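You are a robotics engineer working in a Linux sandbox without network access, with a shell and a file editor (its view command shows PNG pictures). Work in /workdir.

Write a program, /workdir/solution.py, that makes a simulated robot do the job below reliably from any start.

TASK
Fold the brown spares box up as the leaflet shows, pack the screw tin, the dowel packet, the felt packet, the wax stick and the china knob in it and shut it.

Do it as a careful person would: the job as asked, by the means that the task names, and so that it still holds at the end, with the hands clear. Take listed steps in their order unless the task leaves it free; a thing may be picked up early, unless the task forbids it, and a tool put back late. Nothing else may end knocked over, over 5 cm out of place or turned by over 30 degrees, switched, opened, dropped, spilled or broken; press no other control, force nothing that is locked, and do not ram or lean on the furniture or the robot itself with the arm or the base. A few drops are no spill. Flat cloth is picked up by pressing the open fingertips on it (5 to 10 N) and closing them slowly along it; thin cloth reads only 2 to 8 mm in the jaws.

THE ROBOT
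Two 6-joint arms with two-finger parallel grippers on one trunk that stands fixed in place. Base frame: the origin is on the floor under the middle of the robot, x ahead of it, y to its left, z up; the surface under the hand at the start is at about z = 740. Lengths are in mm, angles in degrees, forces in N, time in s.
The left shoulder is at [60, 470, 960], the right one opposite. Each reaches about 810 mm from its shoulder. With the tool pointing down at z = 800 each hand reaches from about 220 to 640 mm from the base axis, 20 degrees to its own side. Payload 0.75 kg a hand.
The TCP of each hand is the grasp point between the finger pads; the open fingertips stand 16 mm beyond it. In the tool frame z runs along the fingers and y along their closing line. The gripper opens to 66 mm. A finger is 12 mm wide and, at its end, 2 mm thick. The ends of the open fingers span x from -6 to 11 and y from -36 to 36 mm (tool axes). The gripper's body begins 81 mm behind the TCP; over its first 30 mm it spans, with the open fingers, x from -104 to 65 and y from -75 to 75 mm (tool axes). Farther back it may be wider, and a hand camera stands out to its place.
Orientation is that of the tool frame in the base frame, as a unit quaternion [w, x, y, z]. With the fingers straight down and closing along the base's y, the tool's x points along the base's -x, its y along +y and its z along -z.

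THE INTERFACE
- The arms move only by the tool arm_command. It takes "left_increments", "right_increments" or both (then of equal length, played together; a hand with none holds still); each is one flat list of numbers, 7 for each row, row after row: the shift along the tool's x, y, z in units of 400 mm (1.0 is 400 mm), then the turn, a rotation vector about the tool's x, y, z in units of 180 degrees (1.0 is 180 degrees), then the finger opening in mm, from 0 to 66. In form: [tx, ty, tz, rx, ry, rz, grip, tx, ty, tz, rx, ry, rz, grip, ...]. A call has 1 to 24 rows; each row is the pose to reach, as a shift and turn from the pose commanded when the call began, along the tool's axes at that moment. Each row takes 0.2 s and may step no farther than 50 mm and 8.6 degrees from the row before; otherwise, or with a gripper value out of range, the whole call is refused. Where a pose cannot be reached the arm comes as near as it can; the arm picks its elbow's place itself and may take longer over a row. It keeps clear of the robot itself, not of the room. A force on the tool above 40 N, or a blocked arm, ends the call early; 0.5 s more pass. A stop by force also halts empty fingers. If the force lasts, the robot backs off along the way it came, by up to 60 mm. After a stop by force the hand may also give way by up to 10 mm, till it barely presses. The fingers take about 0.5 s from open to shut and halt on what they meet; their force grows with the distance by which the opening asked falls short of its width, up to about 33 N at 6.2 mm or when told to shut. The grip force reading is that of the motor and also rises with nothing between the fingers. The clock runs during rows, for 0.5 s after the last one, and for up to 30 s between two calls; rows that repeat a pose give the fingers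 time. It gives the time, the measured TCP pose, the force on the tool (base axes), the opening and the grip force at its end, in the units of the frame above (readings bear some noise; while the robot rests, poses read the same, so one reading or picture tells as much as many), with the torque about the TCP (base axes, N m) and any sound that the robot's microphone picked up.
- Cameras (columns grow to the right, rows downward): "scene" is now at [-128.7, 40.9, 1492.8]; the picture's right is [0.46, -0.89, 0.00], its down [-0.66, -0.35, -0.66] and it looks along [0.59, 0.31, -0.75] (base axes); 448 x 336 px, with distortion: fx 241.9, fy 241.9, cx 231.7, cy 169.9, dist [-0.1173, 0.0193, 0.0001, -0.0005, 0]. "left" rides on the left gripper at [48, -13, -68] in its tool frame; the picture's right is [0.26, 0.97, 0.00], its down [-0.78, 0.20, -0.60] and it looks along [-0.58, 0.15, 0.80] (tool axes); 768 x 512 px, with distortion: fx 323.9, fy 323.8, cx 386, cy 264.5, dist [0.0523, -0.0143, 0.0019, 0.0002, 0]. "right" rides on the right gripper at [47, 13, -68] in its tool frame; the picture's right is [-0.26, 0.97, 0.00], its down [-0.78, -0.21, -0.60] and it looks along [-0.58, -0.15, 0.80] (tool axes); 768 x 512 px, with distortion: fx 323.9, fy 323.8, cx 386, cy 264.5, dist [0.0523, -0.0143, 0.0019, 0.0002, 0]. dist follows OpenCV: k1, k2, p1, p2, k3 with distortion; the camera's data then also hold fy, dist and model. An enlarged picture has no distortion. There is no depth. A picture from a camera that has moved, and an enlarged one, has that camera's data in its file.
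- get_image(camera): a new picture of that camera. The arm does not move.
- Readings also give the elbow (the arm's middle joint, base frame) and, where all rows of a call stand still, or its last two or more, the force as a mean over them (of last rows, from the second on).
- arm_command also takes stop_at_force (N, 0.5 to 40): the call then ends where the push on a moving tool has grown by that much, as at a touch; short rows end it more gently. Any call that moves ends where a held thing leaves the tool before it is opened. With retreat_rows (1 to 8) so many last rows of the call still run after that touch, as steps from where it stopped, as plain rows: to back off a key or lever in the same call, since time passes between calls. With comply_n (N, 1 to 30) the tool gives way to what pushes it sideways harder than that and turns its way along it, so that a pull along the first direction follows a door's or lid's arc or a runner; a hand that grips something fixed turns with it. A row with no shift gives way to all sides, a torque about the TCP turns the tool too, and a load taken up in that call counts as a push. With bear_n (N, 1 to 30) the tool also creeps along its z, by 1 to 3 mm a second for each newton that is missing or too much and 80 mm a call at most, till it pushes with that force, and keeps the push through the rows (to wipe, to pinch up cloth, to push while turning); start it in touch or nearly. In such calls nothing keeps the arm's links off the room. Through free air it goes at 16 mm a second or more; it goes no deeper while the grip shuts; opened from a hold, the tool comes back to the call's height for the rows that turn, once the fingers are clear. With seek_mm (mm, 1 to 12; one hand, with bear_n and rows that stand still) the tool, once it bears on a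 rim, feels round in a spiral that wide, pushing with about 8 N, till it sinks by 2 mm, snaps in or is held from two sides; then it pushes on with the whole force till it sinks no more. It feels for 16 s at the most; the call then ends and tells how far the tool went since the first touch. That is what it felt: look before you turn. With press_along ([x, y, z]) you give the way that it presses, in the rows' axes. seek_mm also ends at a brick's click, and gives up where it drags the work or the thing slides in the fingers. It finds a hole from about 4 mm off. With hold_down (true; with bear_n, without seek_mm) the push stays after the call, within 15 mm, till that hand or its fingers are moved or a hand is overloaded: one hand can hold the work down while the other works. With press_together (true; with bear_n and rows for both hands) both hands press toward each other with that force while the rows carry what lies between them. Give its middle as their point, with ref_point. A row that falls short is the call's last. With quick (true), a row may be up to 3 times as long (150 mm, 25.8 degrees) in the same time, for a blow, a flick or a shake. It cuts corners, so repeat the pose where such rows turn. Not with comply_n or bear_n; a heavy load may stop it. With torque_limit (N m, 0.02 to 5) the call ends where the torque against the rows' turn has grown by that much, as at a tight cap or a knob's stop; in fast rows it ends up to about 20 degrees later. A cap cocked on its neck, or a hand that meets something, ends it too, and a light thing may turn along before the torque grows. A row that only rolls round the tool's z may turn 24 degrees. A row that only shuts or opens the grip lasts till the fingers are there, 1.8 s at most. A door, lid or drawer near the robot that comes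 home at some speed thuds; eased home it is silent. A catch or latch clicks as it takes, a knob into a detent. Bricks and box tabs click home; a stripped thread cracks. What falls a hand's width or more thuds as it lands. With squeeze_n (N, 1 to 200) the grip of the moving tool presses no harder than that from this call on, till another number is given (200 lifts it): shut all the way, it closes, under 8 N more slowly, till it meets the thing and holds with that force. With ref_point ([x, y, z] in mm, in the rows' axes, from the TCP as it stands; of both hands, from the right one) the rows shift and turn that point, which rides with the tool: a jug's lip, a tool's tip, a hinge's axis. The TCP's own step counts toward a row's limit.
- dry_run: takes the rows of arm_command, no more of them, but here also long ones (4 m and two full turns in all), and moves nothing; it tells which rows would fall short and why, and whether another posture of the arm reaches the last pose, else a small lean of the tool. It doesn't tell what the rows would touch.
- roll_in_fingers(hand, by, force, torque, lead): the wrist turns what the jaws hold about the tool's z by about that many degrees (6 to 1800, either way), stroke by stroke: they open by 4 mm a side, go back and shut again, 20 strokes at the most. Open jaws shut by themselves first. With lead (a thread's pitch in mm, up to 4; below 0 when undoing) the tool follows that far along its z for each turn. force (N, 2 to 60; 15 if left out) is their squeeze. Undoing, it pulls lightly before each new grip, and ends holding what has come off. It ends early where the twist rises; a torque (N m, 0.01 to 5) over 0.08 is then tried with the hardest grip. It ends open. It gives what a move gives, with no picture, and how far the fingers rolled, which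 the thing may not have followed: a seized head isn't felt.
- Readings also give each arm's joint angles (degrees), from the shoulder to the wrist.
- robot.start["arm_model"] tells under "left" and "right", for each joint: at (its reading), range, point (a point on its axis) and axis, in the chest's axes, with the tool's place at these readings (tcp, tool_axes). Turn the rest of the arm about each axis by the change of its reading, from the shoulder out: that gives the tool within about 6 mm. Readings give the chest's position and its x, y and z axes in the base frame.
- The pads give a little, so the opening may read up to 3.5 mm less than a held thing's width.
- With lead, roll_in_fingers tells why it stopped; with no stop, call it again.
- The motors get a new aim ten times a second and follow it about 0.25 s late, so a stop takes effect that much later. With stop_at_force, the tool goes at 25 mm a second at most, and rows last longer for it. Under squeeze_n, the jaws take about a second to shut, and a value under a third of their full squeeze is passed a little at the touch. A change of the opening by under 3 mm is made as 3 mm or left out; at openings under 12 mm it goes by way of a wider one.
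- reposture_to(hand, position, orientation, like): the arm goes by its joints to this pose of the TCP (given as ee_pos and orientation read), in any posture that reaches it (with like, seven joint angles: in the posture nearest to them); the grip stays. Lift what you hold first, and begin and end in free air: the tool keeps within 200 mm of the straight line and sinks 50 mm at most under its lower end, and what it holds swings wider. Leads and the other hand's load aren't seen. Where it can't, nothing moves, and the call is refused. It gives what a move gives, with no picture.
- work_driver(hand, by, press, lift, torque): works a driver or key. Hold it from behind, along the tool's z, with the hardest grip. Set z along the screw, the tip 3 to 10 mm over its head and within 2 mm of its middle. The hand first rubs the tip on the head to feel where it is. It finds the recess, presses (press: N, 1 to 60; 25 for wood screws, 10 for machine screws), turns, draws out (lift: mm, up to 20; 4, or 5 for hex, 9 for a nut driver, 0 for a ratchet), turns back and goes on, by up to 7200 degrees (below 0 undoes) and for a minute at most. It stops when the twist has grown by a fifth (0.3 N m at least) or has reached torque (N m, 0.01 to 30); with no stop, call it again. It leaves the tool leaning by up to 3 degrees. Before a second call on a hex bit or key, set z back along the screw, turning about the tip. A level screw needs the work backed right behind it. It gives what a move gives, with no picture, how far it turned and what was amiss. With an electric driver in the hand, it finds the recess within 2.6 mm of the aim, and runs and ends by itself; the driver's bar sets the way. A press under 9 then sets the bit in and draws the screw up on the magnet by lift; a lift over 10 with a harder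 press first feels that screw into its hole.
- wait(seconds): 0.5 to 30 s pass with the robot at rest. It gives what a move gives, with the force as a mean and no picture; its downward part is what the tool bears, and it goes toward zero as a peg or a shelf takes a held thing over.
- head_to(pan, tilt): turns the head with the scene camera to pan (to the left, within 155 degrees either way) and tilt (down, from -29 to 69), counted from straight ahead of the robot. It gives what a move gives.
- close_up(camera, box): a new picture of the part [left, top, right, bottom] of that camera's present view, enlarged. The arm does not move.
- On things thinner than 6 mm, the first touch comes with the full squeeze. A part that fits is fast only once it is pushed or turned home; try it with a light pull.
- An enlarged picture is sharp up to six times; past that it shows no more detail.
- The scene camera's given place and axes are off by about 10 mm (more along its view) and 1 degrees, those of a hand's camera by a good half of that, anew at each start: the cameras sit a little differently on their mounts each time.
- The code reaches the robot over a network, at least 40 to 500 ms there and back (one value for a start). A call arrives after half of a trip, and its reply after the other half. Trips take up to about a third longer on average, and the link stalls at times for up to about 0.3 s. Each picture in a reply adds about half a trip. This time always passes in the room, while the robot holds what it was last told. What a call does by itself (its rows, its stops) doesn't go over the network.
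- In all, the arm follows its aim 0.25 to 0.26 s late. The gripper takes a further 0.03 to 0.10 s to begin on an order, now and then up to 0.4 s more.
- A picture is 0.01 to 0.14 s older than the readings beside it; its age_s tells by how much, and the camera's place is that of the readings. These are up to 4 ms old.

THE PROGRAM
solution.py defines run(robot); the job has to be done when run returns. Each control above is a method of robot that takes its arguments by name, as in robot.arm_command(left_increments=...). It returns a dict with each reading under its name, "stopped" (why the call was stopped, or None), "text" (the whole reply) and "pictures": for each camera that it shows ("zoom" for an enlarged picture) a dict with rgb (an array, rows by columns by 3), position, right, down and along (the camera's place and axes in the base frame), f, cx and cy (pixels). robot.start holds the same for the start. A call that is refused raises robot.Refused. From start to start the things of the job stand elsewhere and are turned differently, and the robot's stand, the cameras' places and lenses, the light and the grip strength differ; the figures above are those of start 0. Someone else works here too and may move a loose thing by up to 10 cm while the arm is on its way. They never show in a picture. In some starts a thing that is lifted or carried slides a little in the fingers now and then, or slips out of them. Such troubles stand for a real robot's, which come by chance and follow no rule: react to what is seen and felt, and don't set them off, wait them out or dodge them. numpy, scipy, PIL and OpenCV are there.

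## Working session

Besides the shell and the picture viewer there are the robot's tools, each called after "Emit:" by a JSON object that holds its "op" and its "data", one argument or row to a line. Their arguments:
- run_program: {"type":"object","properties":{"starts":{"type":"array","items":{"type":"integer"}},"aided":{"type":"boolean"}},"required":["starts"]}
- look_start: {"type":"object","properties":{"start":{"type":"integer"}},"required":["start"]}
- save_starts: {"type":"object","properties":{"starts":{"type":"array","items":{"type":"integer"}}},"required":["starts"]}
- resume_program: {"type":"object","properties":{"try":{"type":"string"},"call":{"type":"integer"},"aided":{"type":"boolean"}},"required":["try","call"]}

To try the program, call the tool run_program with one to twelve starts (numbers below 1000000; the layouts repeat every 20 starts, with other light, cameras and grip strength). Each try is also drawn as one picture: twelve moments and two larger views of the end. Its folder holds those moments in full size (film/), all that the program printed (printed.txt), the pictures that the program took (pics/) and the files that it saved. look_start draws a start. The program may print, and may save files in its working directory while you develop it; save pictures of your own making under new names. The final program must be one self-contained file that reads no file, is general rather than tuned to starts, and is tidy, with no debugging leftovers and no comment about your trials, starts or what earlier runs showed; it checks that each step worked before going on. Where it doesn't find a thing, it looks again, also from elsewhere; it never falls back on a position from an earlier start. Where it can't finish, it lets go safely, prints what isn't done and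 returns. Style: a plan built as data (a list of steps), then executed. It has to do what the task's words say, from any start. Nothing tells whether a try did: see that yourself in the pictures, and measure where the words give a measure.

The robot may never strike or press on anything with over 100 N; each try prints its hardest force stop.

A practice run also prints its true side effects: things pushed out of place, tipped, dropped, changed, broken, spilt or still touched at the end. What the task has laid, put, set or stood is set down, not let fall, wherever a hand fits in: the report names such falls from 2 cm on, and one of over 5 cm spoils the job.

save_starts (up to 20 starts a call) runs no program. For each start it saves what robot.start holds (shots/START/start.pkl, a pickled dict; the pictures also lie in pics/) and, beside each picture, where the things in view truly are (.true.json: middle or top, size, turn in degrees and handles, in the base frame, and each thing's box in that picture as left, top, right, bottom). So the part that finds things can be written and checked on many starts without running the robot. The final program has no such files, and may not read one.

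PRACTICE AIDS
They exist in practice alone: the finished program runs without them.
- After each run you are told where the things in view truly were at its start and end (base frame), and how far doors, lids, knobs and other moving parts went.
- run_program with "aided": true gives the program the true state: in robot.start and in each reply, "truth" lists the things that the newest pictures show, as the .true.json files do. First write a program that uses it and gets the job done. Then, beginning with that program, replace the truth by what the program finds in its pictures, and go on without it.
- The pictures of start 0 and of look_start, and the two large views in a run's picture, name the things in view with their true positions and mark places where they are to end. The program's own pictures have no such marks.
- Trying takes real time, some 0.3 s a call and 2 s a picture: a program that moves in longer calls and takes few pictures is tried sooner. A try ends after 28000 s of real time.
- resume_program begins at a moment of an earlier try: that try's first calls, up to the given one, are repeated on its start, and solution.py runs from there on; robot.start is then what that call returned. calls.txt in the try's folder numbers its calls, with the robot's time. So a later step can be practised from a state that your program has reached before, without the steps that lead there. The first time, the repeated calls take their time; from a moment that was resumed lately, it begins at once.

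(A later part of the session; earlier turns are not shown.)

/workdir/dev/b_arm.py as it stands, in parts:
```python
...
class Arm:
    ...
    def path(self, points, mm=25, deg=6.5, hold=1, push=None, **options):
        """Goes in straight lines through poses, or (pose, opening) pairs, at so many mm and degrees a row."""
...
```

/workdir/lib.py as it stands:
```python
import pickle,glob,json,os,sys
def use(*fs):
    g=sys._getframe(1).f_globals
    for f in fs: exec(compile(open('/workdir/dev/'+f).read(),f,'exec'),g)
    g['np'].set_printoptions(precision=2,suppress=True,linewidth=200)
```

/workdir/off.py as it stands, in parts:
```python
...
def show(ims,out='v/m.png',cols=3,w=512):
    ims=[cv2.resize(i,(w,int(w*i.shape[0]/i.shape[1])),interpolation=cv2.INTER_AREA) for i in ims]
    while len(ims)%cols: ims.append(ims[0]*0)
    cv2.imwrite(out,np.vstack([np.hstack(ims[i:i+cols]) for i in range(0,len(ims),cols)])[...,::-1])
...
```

Emit:
{"op": "run_program", "data": {
  "starts": [134,135,139,127,121,123,120,136,149,150]
}}

```text
start 134: the program ran to its end; ended at 2429 s after 1422 calls; force stops 0; side effects: none; picture: runs/100_start134/film.png
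truly, at the start (base frame, mm): brown spares box middle [429.0, 404.0, 741.0], turned -11.0 degrees; screw tin middle [460.0, 99.0, 753.0], turned -87.0 degrees; brown spares box inside top [429.0, 406.0, 743.0], turned -11.0 degrees; dowel packet middle [369.0, 69.0, 753.0], turned -81.0 degrees; felt packet middle [462.0, 14.0, 752.0], turned -95.0 degrees; wax stick middle [375.0, -47.0, 752.0], turned -92.0 degrees; china knob middle [468.0, -64.0, 756.0], turned -87.0 degrees; brown spares box left front ear middle [287.0, 321.0, 741.0], turned to -0.0 degrees (shut 90.0, open 0.0); brown spares box left side middle [306.0, 427.0, 741.0], turned to 0.0 degrees (shut 90.0, open 0.0); brown spares box front wall middle [409.0, 297.0, 741.0], turned to -0.0 degrees (shut 90.0, open 0.0); brown spares box wall top middle [403.0, 267.0, 741.0], turned to -0.0 degrees (shut 90.0, open 0.0); brown spares box inner wall middle [397.0, 237.0, 741.0], turned to -0.0 degrees (shut 90.0, open 0.0); brown spares box left back ear middle [326.0, 533.0, 741.0], turned to 0.0 degrees (shut 90.0, open 0.0); brown spares box back wall middle [449.0, 512.0, 741.0], turned to -0.0 degrees (shut 90.0, open 0.0); brown spares box right front ear middle [531.0, 276.0, 741.0], turned to -0.0 degrees (shut 90.0, open 0.0); brown spares box right side middle [551.0, 382.0, 741.0], turned to 0.0 degrees (shut 90.0, open 0.0)
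truly, at the end (base frame, mm): brown spares box lid middle [448.0, 424.0, 796.0], turned to 92.0 degrees (shut 90.0, open 0.0); brown spares box left lid wing middle [355.0, 421.0, 775.0], turned to 89.1 degrees (shut 90.0, open 0.0); brown spares box back wall middle [448.0, 500.0, 769.0], turned to 88.3 degrees (shut 90.0, open 0.0); brown spares box left side middle [351.0, 418.0, 769.0], turned to 89.3 degrees (shut 90.0, open 0.0); brown spares box wall top middle [447.0, 339.0, 796.0], turned to 90.8 degrees (shut 90.0, open 0.0); brown spares box lid flap middle [447.0, 347.0, 772.0], turned to 87.8 degrees (shut 90.0, open 0.0); brown spares box right lid wing middle [540.0, 420.0, 775.0], turned to 89.3 degrees (shut 90.0, open 0.0); brown spares box inner wall middle [447.0, 342.0, 769.0], turned to 88.4 degrees (shut 90.0, open 0.0); brown spares box front wall middle [447.0, 335.0, 769.0], turned to 89.5 degrees (shut 90.0, open 0.0); brown spares box right side middle [544.0, 416.0, 769.0], turned to 89.3 degrees (shut 90.0, open 0.0)
truly, parts that move: brown spares box left front ear turns from 90 (shut) to 0 (open) degrees: -0 at the start, -27.1 to 153.3 on the way, 89.6 at the end; brown spares box left side turns from 90 (shut) to 0 (open) degrees: 0 at the start, 0 to 145.9 on the way, 89.3 at the end; brown spares box front wall turns from 90 (shut) to 0 (open) degrees: -0 at the start, -0.1 to 115.9 on the way, 89.5 at the end; brown spares box wall top turns from 90 (shut) to 0 (open) degrees: -0 at the start, -0 to 153.3 on the way, 90.8 at the end; brown spares box inner wall turns from 90 (shut) to 0 (open) degrees: -0 at the start, -2.5 to 107.3 on the way, 88.4 at the end; brown spares box left back ear turns from 90 (shut) to 0 (open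) degrees: 0 at the start, -27.1 to 142.8 on the way, 89.5 at the end; brown spares box back wall turns from 90 (shut) to 0 (open) degrees: -0 at the start, -1.6 to 90.4 on the way, 88.3 at the end; brown spares box right front ear turns from 90 (shut) to 0 (open) degrees: -0 at the start, -36.7 to 153.7 on the way, 89.6 at the end
Backing off: the fingers met something above the screw tin
The box is folded, packed and shut.

start 135: the program ran to its end; ended at 2293 s after 1260 calls; force stops 1, the hardest at 40 N; side effects: none; picture: runs/100_start135/film.png
truly, at the start (base frame, mm): brown spares box middle [437.0, 340.0, 741.0], turned 16.0 degrees; screw tin middle [521.0, 59.0, 753.0], turned -96.0 degrees; brown spares box inside top [436.0, 341.0, 743.0], turned 16.0 degrees; dowel packet middle [427.0, 44.0, 753.0], turned -90.0 degrees; felt packet middle [511.0, -25.0, 752.0], turned -104.0 degrees; wax stick middle [416.0, -72.0, 752.0], turned -101.0 degrees; china knob middle [505.0, -103.0, 756.0], turned -96.0 degrees; brown spares box left front ear middle [347.0, 203.0, 741.0], turned to -0.0 degrees (shut 90.0, open 0.0); flat grey tray middle [467.0, -19.0, 745.0], turned -96.0 degrees; brown spares box left side middle [317.0, 306.0, 741.0], turned to 0.0 degrees (shut 90.0, open 0.0); brown spares box front wall middle [467.0, 235.0, 741.0], turned to -0.0 degrees (shut 90.0, open 0.0); brown spares box wall top middle [475.0, 205.0, 741.0], turned to -0.0 degrees (shut 90.0, open 0.0); brown spares box inner wall middle [483.0, 176.0, 741.0], turned to -0.0 degrees (shut 90.0, open 0.0); brown spares box left back ear middle [288.0, 410.0, 741.0], turned to 0.0 degrees (shut 90.0, open 0.0)
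truly, at the end (base frame, mm): brown spares box middle [452.0, 360.0, 741.0], turned 1.0 degrees; screw tin middle [521.0, 59.0, 753.0], turned -96.0 degrees; brown spares box inside top [452.0, 361.0, 743.0], turned 1.0 degrees; dowel packet middle [427.0, 44.0, 753.0], turned -90.0 degrees; felt packet middle [511.0, -25.0, 752.0], turned -104.0 degrees; wax stick middle [416.0, -72.0, 752.0], turned -101.0 degrees; china knob middle [505.0, -103.0, 756.0], turned -96.0 degrees; brown spares box left lid wing middle [357.0, 565.0, 790.0], turned to 91.8 degrees (shut 90.0, open 0.0); brown spares box lid flap middle [447.0, 643.0, 814.0], turned to 72.5 degrees (shut 90.0, open 0.0); brown spares box lid middle [449.0, 569.0, 769.0], turned to 10.8 degrees (shut 90.0, open 0.0); brown spares box left back ear middle [384.0, 440.0, 769.0], turned to 83.6 degrees (shut 90.0, open 0.0); brown spares box right lid wing middle [540.0, 568.0, 790.0], turned to 90.7 degrees (shut 90.0, open 0.0); brown spares box back wall middle [450.0, 469.0, 744.0], turned to 5.8 degrees (shut 90.0, open 0.0); brown spares box left side middle [356.0, 358.0, 769.0], turned to 90.0 degrees (shut 90.0, open 0.0); brown spares box right back ear middle [519.0, 446.0, 769.0], turned to 76.6 degrees (shut 90.0, open 0.0); brown spares box wall top middle [454.0, 281.0, 797.0], turned to 86.3 degrees (shut 90.0, open 0.0)
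truly, parts that move: brown spares box left front ear turns from 90 (shut) to 0 (open) degrees: -0 at the start, -42.8 to 149.1 on the way, 89.6 at the end; brown spares box left side turns from 90 (shut) to 0 (open) degrees: 0 at the start, 0 to 150.6 on the way, 90 at the end; brown spares box front wall turns from 90 (shut) to 0 (open) degrees: -0 at the start, -0.8 to 110.5 on the way, 89.5 at the end; brown spares box wall top turns from 90 (shut) to 0 (open) degrees: -0 at the start, -0 to 155.2 on the way, 86.3 at the end; brown spares box inner wall turns from 90 (shut) to 0 (open) degrees: -0 at the start, -3.8 to 108.3 on the way, 93 at the end; brown spares box left back ear turns from 90 (shut) to 0 (open) degrees: 0 at the start, -42.7 to 144.9 on the way, 83.6 at the end; brown spares box back wall turns from 90 (shut) to 0 (open) degrees: -0 at the start, -2.9 to 5.8 on the way, 5.8 at the end; brown spares box left lid wing turns from 90 (shut) to 0 (open) degrees: 0 at the start, 0 to 158.2 on the way, 91.8 at the end
Backing off: stopped in row 4 (left hand): the force on the tool passed its limit at 40 N (the readings are from after the stop); the commanded pose is now the measured one
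Not done: crease the back wall, find the parts, pack the screw tin, pack the dowel packet, pack the felt packet, pack the wax stick, pack the china knob, put the tray back, shut the lid, take the hand away

start 139: the program ran to its end; ended at 2914 s after 1589 calls; force stops 0; side effects: none; picture: runs/100_start139/film.png
truly, at the start (base frame, mm): brown spares box middle [458.0, 397.0, 741.0], turned -9.0 degrees; screw tin middle [477.0, 126.0, 753.0], turned -90.0 degrees; brown spares box inside top [459.0, 399.0, 743.0], turned -9.0 degrees; dowel packet middle [385.0, 101.0, 753.0], turned -84.0 degrees; felt packet middle [475.0, 41.0, 752.0], turned -98.0 degrees; wax stick middle [385.0, -15.0, 752.0], turned -95.0 degrees; china knob middle [477.0, -37.0, 756.0], turned -90.0 degrees; brown spares box left front ear middle [320.0, 309.0, 741.0], turned to -0.0 degrees (shut 90.0, open 0.0); brown spares box left side middle [336.0, 416.0, 741.0], turned to 0.0 degrees (shut 90.0, open 0.0); brown spares box front wall middle [442.0, 289.0, 741.0], turned to -0.0 degrees (shut 90.0, open 0.0); brown spares box wall top middle [437.0, 258.0, 741.0], turned to -0.0 degrees (shut 90.0, open 0.0); brown spares box inner wall middle [432.0, 228.0, 741.0], turned to -0.0 degrees (shut 90.0, open 0.0); brown spares box left back ear middle [352.0, 522.0, 741.0], turned to 0.0 degrees (shut 90.0, open 0.0); brown spares box right front ear middle [565.0, 272.0, 741.0], turned to -0.0 degrees (shut 90.0, open 0.0); brown spares box back wall middle [475.0, 505.0, 741.0], turned to -0.0 degrees (shut 90.0, open 0.0); brown spares box right side middle [581.0, 378.0, 741.0], turned to 0.0 degrees (shut 90.0, open 0.0)
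truly, at the end (base frame, mm): brown spares box left lid wing middle [355.0, 420.0, 774.0], turned to 89.1 degrees (shut 90.0, open 0.0); brown spares box lid middle [448.0, 423.0, 796.0], turned to 92.9 degrees (shut 90.0, open 0.0); brown spares box back wall middle [448.0, 499.0, 769.0], turned to 87.7 degrees (shut 90.0, open 0.0); brown spares box left side middle [351.0, 416.0, 769.0], turned to 89.4 degrees (shut 90.0, open 0.0); brown spares box wall top middle [447.0, 338.0, 796.0], turned to 92.3 degrees (shut 90.0, open 0.0); brown spares box lid flap middle [447.0, 346.0, 772.0], turned to 86.8 degrees (shut 90.0, open 0.0); brown spares box right lid wing middle [540.0, 420.0, 774.0], turned to 88.1 degrees (shut 90.0, open 0.0); brown spares box inner wall middle [447.0, 342.0, 769.0], turned to 87.0 degrees (shut 90.0, open 0.0); brown spares box front wall middle [447.0, 335.0, 769.0], turned to 89.5 degrees (shut 90.0, open 0.0); brown spares box right side middle [544.0, 416.0, 769.0], turned to 89.4 degrees (shut 90.0, open 0.0)
truly, parts that move: brown spares box left front ear turns from 90 (shut) to 0 (open) degrees: -0 at the start, -30.7 to 149.6 on the way, 89.6 at the end; brown spares box left side turns from 90 (shut) to 0 (open) degrees: 0 at the start, 0 to 149.6 on the way, 89.4 at the end; brown spares box front wall turns from 90 (shut) to 0 (open) degrees: -0 at the start, -0.1 to 110.3 on the way, 89.5 at the end; brown spares box wall top turns from 90 (shut) to 0 (open) degrees: -0 at the start, -0 to 149.1 on the way, 92.3 at the end; brown spares box inner wall turns from 90 (shut) to 0 (open) degrees: -0 at the start, -2.1 to 108.6 on the way, 87 at the end; brown spares box left back ear turns from 90 (shut) to 0 (open)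 degrees: 0 at the start, -30.9 to 144.1 on the way, 89.5 at the end; brown spares box right front ear turns from 90 (shut) to 0 (open) degrees: -0 at the start, -28.7 to 150 on the way, 89.6 at the end; brown spares box back wall turns from 90 (shut) to 0 (open) degrees: -0 at the start, -0.2 to 90.5 on the way, 87.7 at the end
The box is folded, packed and shut.

start 127: the program ran to its end; ended at 2178 s after 1435 calls; force stops 0; side effects: none; picture: runs/100_start127/film.png
truly, at the start (base frame, mm): brown spares box middle [423.0, 401.0, 741.0], turned 30.0 degrees; screw tin middle [457.0, 99.0, 753.0], turned -93.0 degrees; brown spares box inside top [423.0, 403.0, 743.0], turned 30.0 degrees; dowel packet middle [363.0, 80.0, 753.0], turned -87.0 degrees; felt packet middle [450.0, 15.0, 752.0], turned -101.0 degrees; wax stick middle [357.0, -36.0, 752.0], turned -98.0 degrees; china knob middle [447.0, -63.0, 756.0], turned -93.0 degrees; brown spares box left side middle [316.0, 339.0, 741.0], turned to 0.0 degrees (shut 90.0, open 0.0); brown spares box left back ear middle [262.0, 432.0, 741.0], turned to 0.0 degrees (shut 90.0, open 0.0); brown spares box left front ear middle [370.0, 246.0, 741.0], turned to -0.0 degrees (shut 90.0, open 0.0); flat grey tray middle [406.0, 19.0, 745.0], turned -93.0 degrees; brown spares box back wall middle [369.0, 496.0, 741.0], turned to -0.0 degrees (shut 90.0, open 0.0); brown spares box front wall middle [478.0, 306.0, 741.0], turned to -0.0 degrees (shut 90.0, open 0.0); brown spares box wall top middle [493.0, 280.0, 741.0], turned to -0.0 degrees (shut 90.0, open 0.0); brown spares box left lid wing middle [217.0, 532.0, 741.0], turned to 0.0 degrees (shut 90.0, open 0.0);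 brown spares box inner wall middle [508.0, 253.0, 741.0], turned to -0.0 degrees (shut 90.0, open 0.0)
truly, at the end (base frame, mm): brown spares box left lid wing middle [362.0, 418.0, 775.0], turned to 89.4 degrees (shut 90.0, open 0.0); brown spares box lid middle [454.0, 419.0, 796.0], turned to 92.7 degrees (shut 90.0, open 0.0); brown spares box left side middle [357.0, 414.0, 769.0], turned to 89.4 degrees (shut 90.0, open 0.0); brown spares box back wall middle [456.0, 495.0, 769.0], turned to 87.8 degrees (shut 90.0, open 0.0); brown spares box wall top middle [453.0, 334.0, 796.0], turned to 90.6 degrees (shut 90.0, open 0.0); brown spares box lid flap middle [453.0, 342.0, 772.0], turned to 87.1 degrees (shut 90.0, open 0.0); brown spares box right lid wing middle [546.0, 414.0, 775.0], turned to 91.1 degrees (shut 90.0, open 0.0); brown spares box front wall middle [453.0, 330.0, 769.0], turned to 89.5 degrees (shut 90.0, open 0.0); brown spares box right side middle [551.0, 411.0, 769.0], turned to 89.4 degrees (shut 90.0, open 0.0)
truly, parts that move: brown spares box left side turns from 90 (shut) to 0 (open) degrees: 0 at the start, 0 to 147.2 on the way, 89.4 at the end; brown spares box left back ear turns from 90 (shut) to 0 (open) degrees: 0 at the start, -28.6 to 141.8 on the way, 89.5 at the end; brown spares box left front ear turns from 90 (shut) to 0 (open) degrees: -0 at the start, -28.6 to 149 on the way, 89.6 at the end; brown spares box back wall turns from 90 (shut) to 0 (open) degrees: -0 at the start, -0.4 to 90.4 on the way, 87.8 at the end; brown spares box front wall turns from 90 (shut) to 0 (open) degrees: -0 at the start, -0.1 to 109.2 on the way, 89.5 at the end; brown spares box wall top turns from 90 (shut) to 0 (open)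 degrees: -0 at the start, -0 to 153.4 on the way, 90.6 at the end; brown spares box left lid wing turns from 90 (shut) to 0 (open) degrees: 0 at the start, 0 to 157.4 on the way, 89.4 at the end; brown spares box inner wall turns from 90 (shut) to 0 (open) degrees: -0 at the start, -2.4 to 107.7 on the way, 88.7 at the end
The box is folded, packed and shut.

start 121: the program ran to its end; ended at 2143 s after 1416 calls; force stops 1, the hardest at 42 N; side effects: none; picture: runs/100_start121/film.png
truly, at the start (base frame, mm): brown spares box middle [451.0, 396.0, 741.0], turned 6.0 degrees; screw tin middle [453.0, 96.0, 753.0], turned -96.0 degrees; brown spares box inside top [451.0, 397.0, 743.0], turned 6.0 degrees; dowel packet middle [359.0, 80.0, 753.0], turned -90.0 degrees; felt packet middle [442.0, 12.0, 752.0], turned -104.0 degrees; wax stick middle [347.0, -35.0, 752.0], turned -101.0 degrees; china knob middle [437.0, -66.0, 756.0], turned -96.0 degrees; flat grey tray middle [399.0, 18.0, 745.0], turned -96.0 degrees; brown spares box front wall middle [463.0, 287.0, 741.0], turned to -0.0 degrees (shut 90.0, open 0.0); brown spares box left side middle [328.0, 383.0, 741.0], turned to 0.0 degrees (shut 90.0, open 0.0); brown spares box left front ear middle [339.0, 276.0, 741.0], turned to -0.0 degrees (shut 90.0, open 0.0); brown spares box wall top middle [466.0, 256.0, 741.0], turned to -0.0 degrees (shut 90.0, open 0.0); brown spares box inner wall middle [469.0, 226.0, 741.0], turned to -0.0 degrees (shut 90.0, open 0.0); brown spares box back wall middle [440.0, 504.0, 741.0], turned to -0.0 degrees (shut 90.0, open 0.0); brown spares box left back ear middle [317.0, 490.0, 741.0], turned to 0.0 degrees (shut 90.0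, open 0.0); brown spares box right side middle [575.0, 408.0, 741.0], turned to 0.0 degrees (shut 90.0, open 0.0)
truly, at the end (base frame, mm): brown spares box middle [367.0, 463.0, 741.0], turned -12.0 degrees; screw tin middle [453.0, 96.0, 753.0], turned -96.0 degrees; brown spares box inside top [367.0, 464.0, 743.0], turned -12.0 degrees; dowel packet middle [359.0, 80.0, 753.0], turned -90.0 degrees; felt packet middle [442.0, 12.0, 752.0], turned -104.0 degrees; wax stick middle [347.0, -35.0, 752.0], turned -101.0 degrees; china knob middle [437.0, -66.0, 756.0], turned -96.0 degrees; brown spares box left back ear middle [317.0, 560.0, 770.0], turned to 75.5 degrees (shut 90.0, open 0.0); brown spares box left lid wing middle [317.0, 681.0, 794.0], turned to 88.3 degrees (shut 90.0, open 0.0); brown spares box left side middle [272.0, 482.0, 769.0], turned to 88.8 degrees (shut 90.0, open 0.0); brown spares box wall top middle [351.0, 386.0, 797.0], turned to 80.1 degrees (shut 90.0, open 0.0); brown spares box lid flap middle [424.0, 739.0, 822.0], turned to 64.8 degrees (shut 90.0, open 0.0); brown spares box right back ear middle [451.0, 531.0, 770.0], turned to 79.8 degrees (shut 90.0, open 0.0); brown spares box lid middle [409.0, 667.0, 773.0], turned to 14.8 degrees (shut 90.0, open 0.0); brown spares box back wall middle [389.0, 570.0, 744.0], turned to 5.3 degrees (shut 90.0, open 0.0); brown spares box right lid wing middle [498.0, 644.0, 794.0], turned to 89.9 degrees (shut 90.0, open 0.0)
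truly, parts that move: brown spares box front wall turns from 90 (shut) to 0 (open) degrees: -0 at the start, -0.3 to 110.8 on the way, 89.6 at the end; brown spares box left side turns from 90 (shut) to 0 (open) degrees: 0 at the start, 0 to 152.2 on the way, 88.8 at the end; brown spares box left front ear turns from 90 (shut) to 0 (open) degrees: -0 at the start, -49.8 to 151.3 on the way, 89.6 at the end; brown spares box wall top turns from 90 (shut) to 0 (open) degrees: -0 at the start, -0.1 to 147.9 on the way, 80.1 at the end; brown spares box inner wall turns from 90 (shut) to 0 (open) degrees: -0 at the start, -1.7 to 108.4 on the way, 99 at the end; brown spares box back wall turns from 90 (shut) to 0 (open) degrees: -0 at the start, -2.5 to 5.3 on the way, 5.3 at the end; brown spares box left back ear turns from 90 (shut) to 0 (open) degrees: 0 at the start, -49.8 to 134.6 on the way, 75.5 at the end; brown spares box right side turns from 90 (shut) to 0 (open) degrees: 0 at the start, 0 to 150.8 on the way, 88.8 at the end
Backing off: stopped in row 24 (left hand): the force on the tool passed its limit at 42 N (the readings are from after the stop); the commanded pose is now the measured one
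Not done: crease the back wall, find the parts, pack the screw tin, pack the dowel packet, pack the felt packet, pack the wax stick, pack the china knob, put the tray back, shut the lid, take the hand away

start 123: the program ran to its end; ended at 2465 s after 1431 calls; force stops 1, the hardest at 40 N; side effects: none; picture: runs/100_start123/film.png
truly, at the start (base frame, mm): brown spares box middle [455.0, 399.0, 741.0], turned -17.0 degrees; screw tin middle [462.0, 111.0, 753.0], turned -85.0 degrees; brown spares box inside top [456.0, 400.0, 743.0], turned -17.0 degrees; dowel packet middle [373.0, 78.0, 753.0], turned -79.0 degrees; felt packet middle [468.0, 27.0, 752.0], turned -93.0 degrees; wax stick middle [384.0, -38.0, 752.0], turned -90.0 degrees; china knob middle [477.0, -51.0, 756.0], turned -85.0 degrees; brown spares box front wall middle [424.0, 294.0, 741.0], turned to -0.0 degrees (shut 90.0, open 0.0); brown spares box wall top middle [415.0, 264.0, 741.0], turned to -0.0 degrees (shut 90.0, open 0.0); brown spares box left side middle [336.0, 434.0, 741.0], turned to 0.0 degrees (shut 90.0, open 0.0); brown spares box right side middle [574.0, 363.0, 741.0], turned to 0.0 degrees (shut 90.0, open 0.0); brown spares box back wall middle [486.0, 503.0, 741.0], turned to -0.0 degrees (shut 90.0, open 0.0); brown spares box inner wall middle [406.0, 235.0, 741.0], turned to -0.0 degrees (shut 90.0, open 0.0); brown spares box left front ear middle [305.0, 331.0, 741.0], turned to -0.0 degrees (shut 90.0, open 0.0); brown spares box right front ear middle [543.0, 260.0, 741.0], turned to -0.0 degrees (shut 90.0, open 0.0); brown spares box left back ear middle [367.0, 537.0, 741.0], turned to 0.0 degrees (shut 90.0, open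 0.0)
truly, at the end (base frame, mm): brown spares box left lid wing middle [357.0, 414.0, 774.0], turned to 89.9 degrees (shut 90.0, open 0.0); brown spares box lid middle [449.0, 417.0, 795.0], turned to 91.5 degrees (shut 90.0, open 0.0); brown spares box back wall middle [450.0, 493.0, 769.0], turned to 89.5 degrees (shut 90.0, open 0.0); brown spares box left side middle [352.0, 412.0, 769.0], turned to 89.4 degrees (shut 90.0, open 0.0); brown spares box wall top middle [449.0, 333.0, 796.0], turned to 91.1 degrees (shut 90.0, open 0.0); brown spares box lid flap middle [449.0, 340.0, 771.0], turned to 88.6 degrees (shut 90.0, open 0.0); brown spares box inner wall middle [449.0, 336.0, 769.0], turned to 88.1 degrees (shut 90.0, open 0.0); brown spares box right lid wing middle [542.0, 413.0, 774.0], turned to 88.4 degrees (shut 90.0, open 0.0); brown spares box front wall middle [448.0, 329.0, 769.0], turned to 89.5 degrees (shut 90.0, open 0.0); brown spares box right side middle [546.0, 410.0, 769.0], turned to 89.4 degrees (shut 90.0, open 0.0)
truly, parts that move: brown spares box front wall turns from 90 (shut) to 0 (open) degrees: -0 at the start, -0.1 to 110 on the way, 89.5 at the end; brown spares box wall top turns from 90 (shut) to 0 (open) degrees: -0 at the start, -0 to 148 on the way, 91.1 at the end; brown spares box left side turns from 90 (shut) to 0 (open) degrees: 0 at the start, 0 to 149.6 on the way, 89.4 at the end; brown spares box right side turns from 90 (shut) to 0 (open) degrees: 0 at the start, 0 to 151.3 on the way, 89.4 at the end; brown spares box back wall turns from 90 (shut) to 0 (open) degrees: -0 at the start, -0.9 to 90.5 on the way, 89.5 at the end; brown spares box inner wall turns from 90 (shut) to 0 (open) degrees: -0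 at the start, -2.1 to 108.9 on the way, 88.1 at the end; brown spares box left front ear turns from 90 (shut) to 0 (open) degrees: -0 at the start, -39.5 to 150.2 on the way, 89.6 at the end; brown spares box right front ear turns from 90 (shut) to 0 (open) degrees: -0 at the start, -38.3 to 150.4 on the way, 89.6 at the end
Backing off: stopped in row 24 (left hand): the force on the tool passed its limit at 40 N (the readings are from after the stop); the commanded pose is now the measured one
The box is folded, packed and shut.

start 120: the program ran to its end; ended at 2474 s after 1436 calls; force stops 1, the hardest at 40 N; side effects: none; picture: runs/100_start120/film.png
truly, at the start (base frame, mm): brown spares box middle [469.0, 388.0, 741.0], turned 36.0 degrees; screw tin middle [464.0, 103.0, 753.0], turned -92.0 degrees; brown spares box inside top [468.0, 389.0, 743.0], turned 36.0 degrees; dowel packet middle [371.0, 82.0, 753.0], turned -86.0 degrees; felt packet middle [458.0, 19.0, 752.0], turned -100.0 degrees; wax stick middle [366.0, -34.0, 752.0], turned -97.0 degrees; china knob middle [457.0, -59.0, 756.0], turned -92.0 degrees; flat grey tray middle [414.0, 22.0, 745.0], turned -92.0 degrees; brown spares box left side middle [369.0, 315.0, 741.0], turned to 0.0 degrees (shut 90.0, open 0.0); brown spares box left front ear middle [432.0, 228.0, 741.0], turned to -0.0 degrees (shut 90.0, open 0.0); brown spares box left back ear middle [305.0, 402.0, 741.0], turned to 0.0 degrees (shut 90.0, open 0.0); brown spares box front wall middle [533.0, 300.0, 741.0], turned to -0.0 degrees (shut 90.0, open 0.0); brown spares box wall top middle [551.0, 275.0, 741.0], turned to -0.0 degrees (shut 90.0, open 0.0); brown spares box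 inner wall middle [569.0, 250.0, 741.0], turned to -0.0 degrees (shut 90.0, open 0.0); brown spares box back wall middle [404.0, 476.0, 741.0], turned to -0.0 degrees (shut 90.0, open 0.0); brown spares box left lid wing middle [250.0, 496.0, 741.0], turned to 0.0 degrees (shut 90.0, open 0.0)
truly, at the end (base frame, mm): brown spares box back wall middle [450.0, 486.0, 769.0], turned to 87.7 degrees (shut 90.0, open 0.0); brown spares box left lid wing middle [358.0, 408.0, 775.0], turned to 89.3 degrees (shut 90.0, open 0.0); brown spares box lid middle [450.0, 411.0, 796.0], turned to 92.5 degrees (shut 90.0, open 0.0); brown spares box left side middle [353.0, 404.0, 769.0], turned to 89.4 degrees (shut 90.0, open 0.0); brown spares box wall top middle [449.0, 325.0, 796.0], turned to 92.0 degrees (shut 90.0, open 0.0); brown spares box lid flap middle [449.0, 334.0, 773.0], turned to 87.3 degrees (shut 90.0, open 0.0); brown spares box right lid wing middle [541.0, 407.0, 775.0], turned to 91.0 degrees (shut 90.0, open 0.0); brown spares box inner wall middle [449.0, 329.0, 769.0], turned to 87.2 degrees (shut 90.0, open 0.0); brown spares box front wall middle [449.0, 322.0, 769.0], turned to 89.5 degrees (shut 90.0, open 0.0); brown spares box right side middle [547.0, 403.0, 769.0], turned to 89.4 degrees (shut 90.0, open 0.0)
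truly, parts that move: brown spares box left side turns from 90 (shut) to 0 (open) degrees: 0 at the start, 0 to 150.4 on the way, 89.4 at the end; brown spares box left front ear turns from 90 (shut) to 0 (open) degrees: -0 at the start, -42.7 to 152.6 on the way, 89.6 at the end; brown spares box left back ear turns from 90 (shut) to 0 (open) degrees: 0 at the start, -42.7 to 142.2 on the way, 89.5 at the end; brown spares box front wall turns from 90 (shut) to 0 (open) degrees: -0 at the start, -0.1 to 111.4 on the way, 89.5 at the end; brown spares box wall top turns from 90 (shut) to 0 (open) degrees: -0 at the start, -0 to 152.1 on the way, 92 at the end; brown spares box inner wall turns from 90 (shut) to 0 (open) degrees: -0 at the start, -2.1 to 108.2 on the way, 87.2 at the end; brown spares box back wall turns from 90 (shut) to 0 (open) degrees: -0 at the start, -0.8 to 90.4 on the way, 87.7 at the end; brown spares box left lid wing turns from 90 (shut) to 0 (open) degrees: 0 at the start, 0 to 156.3 on the way, 89.3 at the end
Backing off: stopped in row 3 (left hand): the force on the tool passed its limit at 40 N (the readings are from after the stop); the commanded pose is now the measured one
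The box is folded, packed and shut.

start 136: the program ran to its end; ended at 2857 s after 1476 calls; force stops 0; side effects: none; picture: runs/100_start136/film.png
truly, at the start (base frame, mm): brown spares box middle [448.0, 349.0, 741.0], turned -3.0 degrees; screw tin middle [406.0, 44.0, 753.0], turned -19.0 degrees; brown spares box inside top [448.0, 351.0, 743.0], turned -3.0 degrees; dowel packet middle [400.0, -51.0, 753.0], turned -13.0 degrees; felt packet middle [486.0, 15.0, 752.0], turned -27.0 degrees; wax stick middle [510.0, -88.0, 752.0], turned -24.0 degrees; china knob middle [560.0, -8.0, 756.0], turned -19.0 degrees; flat grey tray middle [470.0, -26.0, 745.0], turned -19.0 degrees; brown spares box inner wall middle [440.0, 179.0, 741.0], turned to -0.0 degrees (shut 90.0, open 0.0); brown spares box wall top middle [441.0, 209.0, 741.0], turned to -0.0 degrees (shut 90.0, open 0.0); brown spares box left front ear middle [319.0, 247.0, 741.0], turned to -0.0 degrees (shut 90.0, open 0.0); brown spares box front wall middle [443.0, 240.0, 741.0], turned to -0.0 degrees (shut 90.0, open 0.0); brown spares box left side middle [324.0, 355.0, 741.0], turned to 0.0 degrees (shut 90.0, open 0.0); brown spares box right front ear middle [567.0, 236.0, 741.0], turned to -0.0 degrees (shut 90.0, open 0.0)
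truly, at the end (base frame, mm): brown spares box back wall middle [452.0, 445.0, 769.0], turned to 88.1 degrees (shut 90.0, open 0.0); brown spares box lid middle [452.0, 369.0, 795.0], turned to 93.2 degrees (shut 90.0, open 0.0); brown spares box left lid wing middle [360.0, 366.0, 773.0], turned to 89.6 degrees (shut 90.0, open 0.0); brown spares box left side middle [356.0, 362.0, 769.0], turned to 89.5 degrees (shut 90.0, open 0.0); brown spares box wall top middle [453.0, 284.0, 796.0], turned to 90.9 degrees (shut 90.0, open 0.0); brown spares box right lid wing middle [544.0, 367.0, 773.0], turned to 89.4 degrees (shut 90.0, open 0.0); brown spares box right side middle [549.0, 363.0, 769.0], turned to 89.5 degrees (shut 90.0, open 0.0); brown spares box lid flap middle [453.0, 292.0, 770.0], turned to 86.7 degrees (shut 90.0, open 0.0); brown spares box inner wall middle [453.0, 288.0, 769.0], turned to 88.4 degrees (shut 90.0, open 0.0); brown spares box front wall middle [453.0, 281.0, 769.0], turned to 89.5 degrees (shut 90.0, open 0.0)
truly, parts that move: brown spares box inner wall turns from 90 (shut) to 0 (open) degrees: -0 at the start, -3.2 to 108.2 on the way, 88.4 at the end; brown spares box wall top turns from 90 (shut) to 0 (open) degrees: -0 at the start, -0 to 152.7 on the way, 90.9 at the end; brown spares box left front ear turns from 90 (shut) to 0 (open) degrees: -0 at the start, -52.6 to 152.8 on the way, 89.6 at the end; brown spares box front wall turns from 90 (shut) to 0 (open) degrees: -0 at the start, -0.4 to 113.3 on the way, 89.5 at the end; brown spares box left side turns from 90 (shut) to 0 (open) degrees: 0 at the start, 0 to 152.7 on the way, 89.5 at the end; brown spares box right front ear turns from 90 (shut) to 0 (open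) degrees: -0 at the start, -27.9 to 152.6 on the way, 89.6 at the end; brown spares box left back ear turns from 90 (shut) to 0 (open) degrees: 0 at the start, -52.5 to 138.4 on the way, 89.5 at the end; brown spares box back wall turns from 90 (shut) to 0 (open) degrees: -0 at the start, -6 to 90.5 on the way, 88.1 at the end
The box is folded, packed and shut.

start 149: the program ran to its end; ended at 2592 s after 1374 calls; force stops 0; side effects: none; picture: runs/100_start149/film.png
truly, at the start (base frame, mm): brown spares box middle [380.0, 404.0, 741.0], turned 23.0 degrees; screw tin middle [378.0, -69.0, 753.0], turned 113.0 degrees; brown spares box inside top [379.0, 405.0, 743.0], turned 23.0 degrees; dowel packet middle [453.0, -11.0, 753.0], turned 119.0 degrees; felt packet middle [347.0, 10.0, 752.0], turned 105.0 degrees; wax stick middle [408.0, 96.0, 752.0], turned 108.0 degrees; china knob middle [314.0, 81.0, 756.0], turned 113.0 degrees; flat grey tray middle [388.0, 25.0, 745.0], turned 113.0 degrees; brown spares box front wall middle [423.0, 303.0, 741.0], turned to -0.0 degrees (shut 90.0, open 0.0); brown spares box wall top middle [435.0, 275.0, 741.0], turned to -0.0 degrees (shut 90.0, open 0.0); brown spares box left side middle [266.0, 355.0, 741.0], turned to 0.0 degrees (shut 90.0, open 0.0); brown spares box left front ear middle [308.0, 256.0, 741.0], turned to -0.0 degrees (shut 90.0, open 0.0); brown spares box inner wall middle [447.0, 247.0, 741.0], turned to -0.0 degrees (shut 90.0, open 0.0); brown spares box back wall middle [337.0, 504.0, 741.0], turned to -0.0 degrees (shut 90.0, open 0.0); brown spares box right side middle [494.0, 452.0, 741.0], turned to -0.0 degrees (shut 90.0, open 0.0); brown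 spares box right front ear middle [536.0, 353.0, 741.0], turned to -0.0 degrees (shut 90.0, open 0.0)
truly, at the end (base frame, mm): brown spares box lid middle [404.0, 422.0, 796.0], turned to 92.4 degrees (shut 90.0, open 0.0); brown spares box back wall middle [404.0, 497.0, 769.0], turned to 87.7 degrees (shut 90.0, open 0.0); brown spares box left lid wing middle [312.0, 418.0, 775.0], turned to 90.6 degrees (shut 90.0, open 0.0); brown spares box left side middle [307.0, 414.0, 769.0], turned to 89.5 degrees (shut 90.0, open 0.0); brown spares box wall top middle [404.0, 336.0, 796.0], turned to 92.6 degrees (shut 90.0, open 0.0); brown spares box right lid wing middle [496.0, 418.0, 775.0], turned to 90.5 degrees (shut 90.0, open 0.0); brown spares box right side middle [501.0, 415.0, 769.0], turned to 89.5 degrees (shut 90.0, open 0.0); brown spares box lid flap middle [404.0, 344.0, 773.0], turned to 87.4 degrees (shut 90.0, open 0.0); brown spares box inner wall middle [404.0, 340.0, 769.0], turned to 86.6 degrees (shut 90.0, open 0.0); brown spares box front wall middle [404.0, 333.0, 769.0], turned to 89.5 degrees (shut 90.0, open 0.0)
truly, parts that move: brown spares box front wall turns from 90 (shut) to 0 (open) degrees: -0 at the start, -0.1 to 118.2 on the way, 89.5 at the end; brown spares box wall top turns from 90 (shut) to 0 (open) degrees: -0 at the start, -0 to 151.7 on the way, 92.6 at the end; brown spares box left side turns from 90 (shut) to 0 (open) degrees: 0 at the start, 0 to 152.5 on the way, 89.5 at the end; brown spares box left front ear turns from 90 (shut) to 0 (open) degrees: -0 at the start, -44.6 to 155.5 on the way, 89.6 at the end; brown spares box inner wall turns from 90 (shut) to 0 (open) degrees: -0 at the start, -3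 to 108.3 on the way, 86.6 at the end; brown spares box back wall turns from 90 (shut) to 0 (open) degrees: -0 at the start, -1.6 to 90.4 on the way, 87.7 at the end; brown spares box right side turns from 90 (shut) to 0 (open) degrees: -0 at the start, -0 to 147.3 on the way, 89.5 at the end; brown spares box right front ear turns from 90 (shut) to 0 (open) degrees: -0 at the start, -25.1 to 156.7 on the way, 89.6 at the end
The box is folded, packed and shut.

start 150: the program ran to its end; ended at 2176 s after 1455 calls; force stops 0; side effects: none; picture: runs/100_start150/film.png
truly, at the start (base frame, mm): brown spares box middle [448.0, 405.0, 741.0], turned -8.0 degrees; screw tin middle [403.0, -66.0, 753.0], turned 92.0 degrees; brown spares box inside top [448.0, 407.0, 743.0], turned -8.0 degrees; dowel packet middle [495.0, -38.0, 753.0], turned 98.0 degrees; felt packet middle [403.0, 19.0, 752.0], turned 84.0 degrees; wax stick middle [491.0, 78.0, 752.0], turned 87.0 degrees; china knob middle [398.0, 97.0, 756.0], turned 92.0 degrees; flat grey tray middle [447.0, 18.0, 745.0], turned 92.0 degrees; brown spares box front wall middle [432.0, 297.0, 741.0], turned to -0.0 degrees (shut 90.0, open 0.0); brown spares box wall top middle [427.0, 266.0, 741.0], turned to -0.0 degrees (shut 90.0, open 0.0); brown spares box left front ear middle [309.0, 317.0, 741.0], turned to -0.0 degrees (shut 90.0, open 0.0); brown spares box inner wall middle [423.0, 236.0, 741.0], turned to -0.0 degrees (shut 90.0, open 0.0); brown spares box left side middle [325.0, 423.0, 741.0], turned to 0.0 degrees (shut 90.0, open 0.0); brown spares box right front ear middle [555.0, 280.0, 741.0], turned to -0.0 degrees (shut 90.0, open 0.0); brown spares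 box right side middle [571.0, 387.0, 741.0], turned to 0.0 degrees (shut 90.0, open 0.0); brown spares box back wall middle [464.0, 513.0, 741.0], turned to -0.0 degrees (shut 90.0, open 0.0)
truly, at the end (base frame, mm): brown spares box left lid wing middle [358.0, 431.0, 774.0], turned to 88.1 degrees (shut 90.0, open 0.0); brown spares box lid middle [451.0, 433.0, 795.0], turned to 93.0 degrees (shut 90.0, open 0.0); brown spares box left side middle [354.0, 427.0, 769.0], turned to 89.4 degrees (shut 90.0, open 0.0); brown spares box back wall middle [451.0, 509.0, 769.0], turned to 88.2 degrees (shut 90.0, open 0.0); brown spares box wall top middle [450.0, 348.0, 796.0], turned to 91.1 degrees (shut 90.0, open 0.0); brown spares box lid flap middle [450.0, 356.0, 770.0], turned to 86.8 degrees (shut 90.0, open 0.0); brown spares box inner wall middle [450.0, 352.0, 769.0], turned to 88.2 degrees (shut 90.0, open 0.0); brown spares box front wall middle [450.0, 345.0, 769.0], turned to 89.5 degrees (shut 90.0, open 0.0); brown spares box right lid wing middle [543.0, 429.0, 774.0], turned to 88.4 degrees (shut 90.0, open 0.0); brown spares box right side middle [548.0, 426.0, 769.0], turned to 89.4 degrees (shut 90.0, open 0.0)
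truly, parts that move: brown spares box front wall turns from 90 (shut) to 0 (open) degrees: -0 at the start, -0.5 to 114.3 on the way, 89.5 at the end; brown spares box wall top turns from 90 (shut) to 0 (open) degrees: -0 at the start, -0 to 148.9 on the way, 91.1 at the end; brown spares box left front ear turns from 90 (shut) to 0 (open) degrees: -0 at the start, -52 to 153.9 on the way, 89.6 at the end; brown spares box inner wall turns from 90 (shut) to 0 (open) degrees: -0 at the start, -2.4 to 105.4 on the way, 88.2 at the end; brown spares box left side turns from 90 (shut) to 0 (open) degrees: 0 at the start, 0 to 152.9 on the way, 89.4 at the end; brown spares box right front ear turns from 90 (shut) to 0 (open) degrees: -0 at the start, -30.9 to 153.9 on the way, 89.6 at the end; brown spares box right side turns from 90 (shut) to 0 (open) degrees: 0 at the start, 0 to 149.4 on the way, 89.4 at the end; brown spares box back wall turns from 90 (shut) to 0 (open) degrees: -0 at the start, -4.5 to 90.4 on the way, 88.2 at the end
The box is folded, packed and shut.
```

```bash
cd /workdir; tail -62 runs/100_start135/calls.txt | awk '{printf "%s:%s:%s ", $1,$2,substr($4,1,3)}'; echo; tail -62 runs/100_start121/calls.txt | awk '{printf "%s:%s:%s ", $1,$2,substr($4,1,3)}'; ls runs/100_start135; python3 - <<'E'
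from off import *
ims=[]
for s in (135,121):
    P=sorted(glob.glob(f'/workdir/runs/100_start{s}/pics/*_left.png'),key=lambda p:int(os.path.basename(p).split('_')[0]))
    print([os.path.basename(p) for p in P[-12:]])
    ims+=[cv2.imread(p)[...,::-1] for p in P[-12:]]
show(ims,cols=6,w=320)
E
```

```text
1199:2169.8:arm 1200:2170.8:arm 1201:2176.6:arm 1202:2177.9:arm 1203:2180.4:arm 1204:2181.9:arm 1205:2183.5:arm 1206:2185.0:rep 1207:2186.3:wai 1208:2186.8:get 1209:2189.1:rep 1210:2190.5:wai 1211:2190.8:get 1212:2193.9:rep 1213:2195.3:wai 1214:2195.7:get 1215:2199.3:rep 1216:2201.2:arm 1217:2203.0:arm 1218:2206.2:arm 1219:2207.6:wai 1220:2208.8:arm 1221:2214.7:arm 1222:2215.7:arm 1223:2221.4:arm 1224:2222.6:arm 1225:2225.1:arm 1226:2226.5:arm 1227:2227.9:arm 1228:2229.6:rep 1229:2231.0:wai 1230:2231.4:get 1231:2233.6:rep 1232:2235.1:wai 1233:2235.4:get 1234:2238.5:rep 1235:2239.9:wai 1236:2240.3:get 1237:2243.9:rep 1238:2245.8:arm 1239:2247.6:arm 1240:2250.6:arm 1241:2252.1:wai 1242:2253.4:arm 1243:2259.3:arm 1244:2260.4:arm 1245:2266.1:arm 1246:2267.4:arm 1247:2269.9:arm 1248:2271.4:arm 1249:2272.9:arm 1250:2274.5:rep 1251:2275.9:wai 1252:2276.3:get 1253:2278.5:rep 1254:2279.8:wai 1255:2280.2:get 1256:2283.3:rep 1257:2284.7:wai 1258:2285.2:get 1259:2290.6:arm 1260:2293.3:rep 
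1355:2034.4:arm 1356:2036.0:arm 1357:2039.2:arm 1358:2040.2:wai 1359:2041.2:arm 1360:2046.6:arm 1361:2049.2:rep 1362:2050.6:arm 1363:2051.7:wai 1364:2051.7:get 1365:2053.5:rep 1366:2054.6:wai 1367:2054.6:get 1368:2057.4:rep 1369:2058.4:wai 1370:2058.5:get 1371:2063.1:rep 1372:2064.7:arm 1373:2066.3:arm 1374:2069.5:arm 1375:2070.5:wai 1376:2071.5:arm 1377:2077.1:arm 1378:2077.9:arm 1379:2083.3:arm 1380:2084.2:arm 1381:2085.6:arm 1382:2086.8:arm 1383:2088.0:arm 1384:2089.2:rep 1385:2090.3:wai 1386:2090.3:get 1387:2092.3:rep 1388:2093.4:wai 1389:2093.4:get 1390:2096.3:rep 1391:2097.4:wai 1392:2097.4:get 1393:2100.6:rep 1394:2102.2:arm 1395:2103.8:arm 1396:2107.1:arm 1397:2108.2:wai 1398:2109.2:arm 1399:2114.8:arm 1400:2115.5:arm 1401:2120.9:arm 1402:2121.9:arm 1403:2123.3:arm 1404:2124.5:arm 1405:2126.1:arm 1406:2127.4:rep 1407:2128.4:wai 1408:2128.5:get 1409:2130.5:rep 1410:2131.5:wai 1411:2131.6:get 1412:2134.5:rep 1413:2135.5:wai 1414:2135.6:get 1415:2140.5:arm 1416:2142.7:rep calls.txt
film
film.png
pics
printed.txt
solution.py
['1258_left.png', '1261_left.png', '1264_left.png', '1281_left.png', '1284_left.png', '1287_left.png', '1303_left.png', '1306_left.png', '1309_left.png', '1325_left.png', '1328_left.png', '1331_left.png']
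['1418_left.png', '1422_left.png', '1425_left.png', '1436_left.png', '1439_left.png', '1442_left.png', '1458_left.png', '1461_left.png', '1464_left.png', '1480_left.png', '1483_left.png', '1487_left.png']
```

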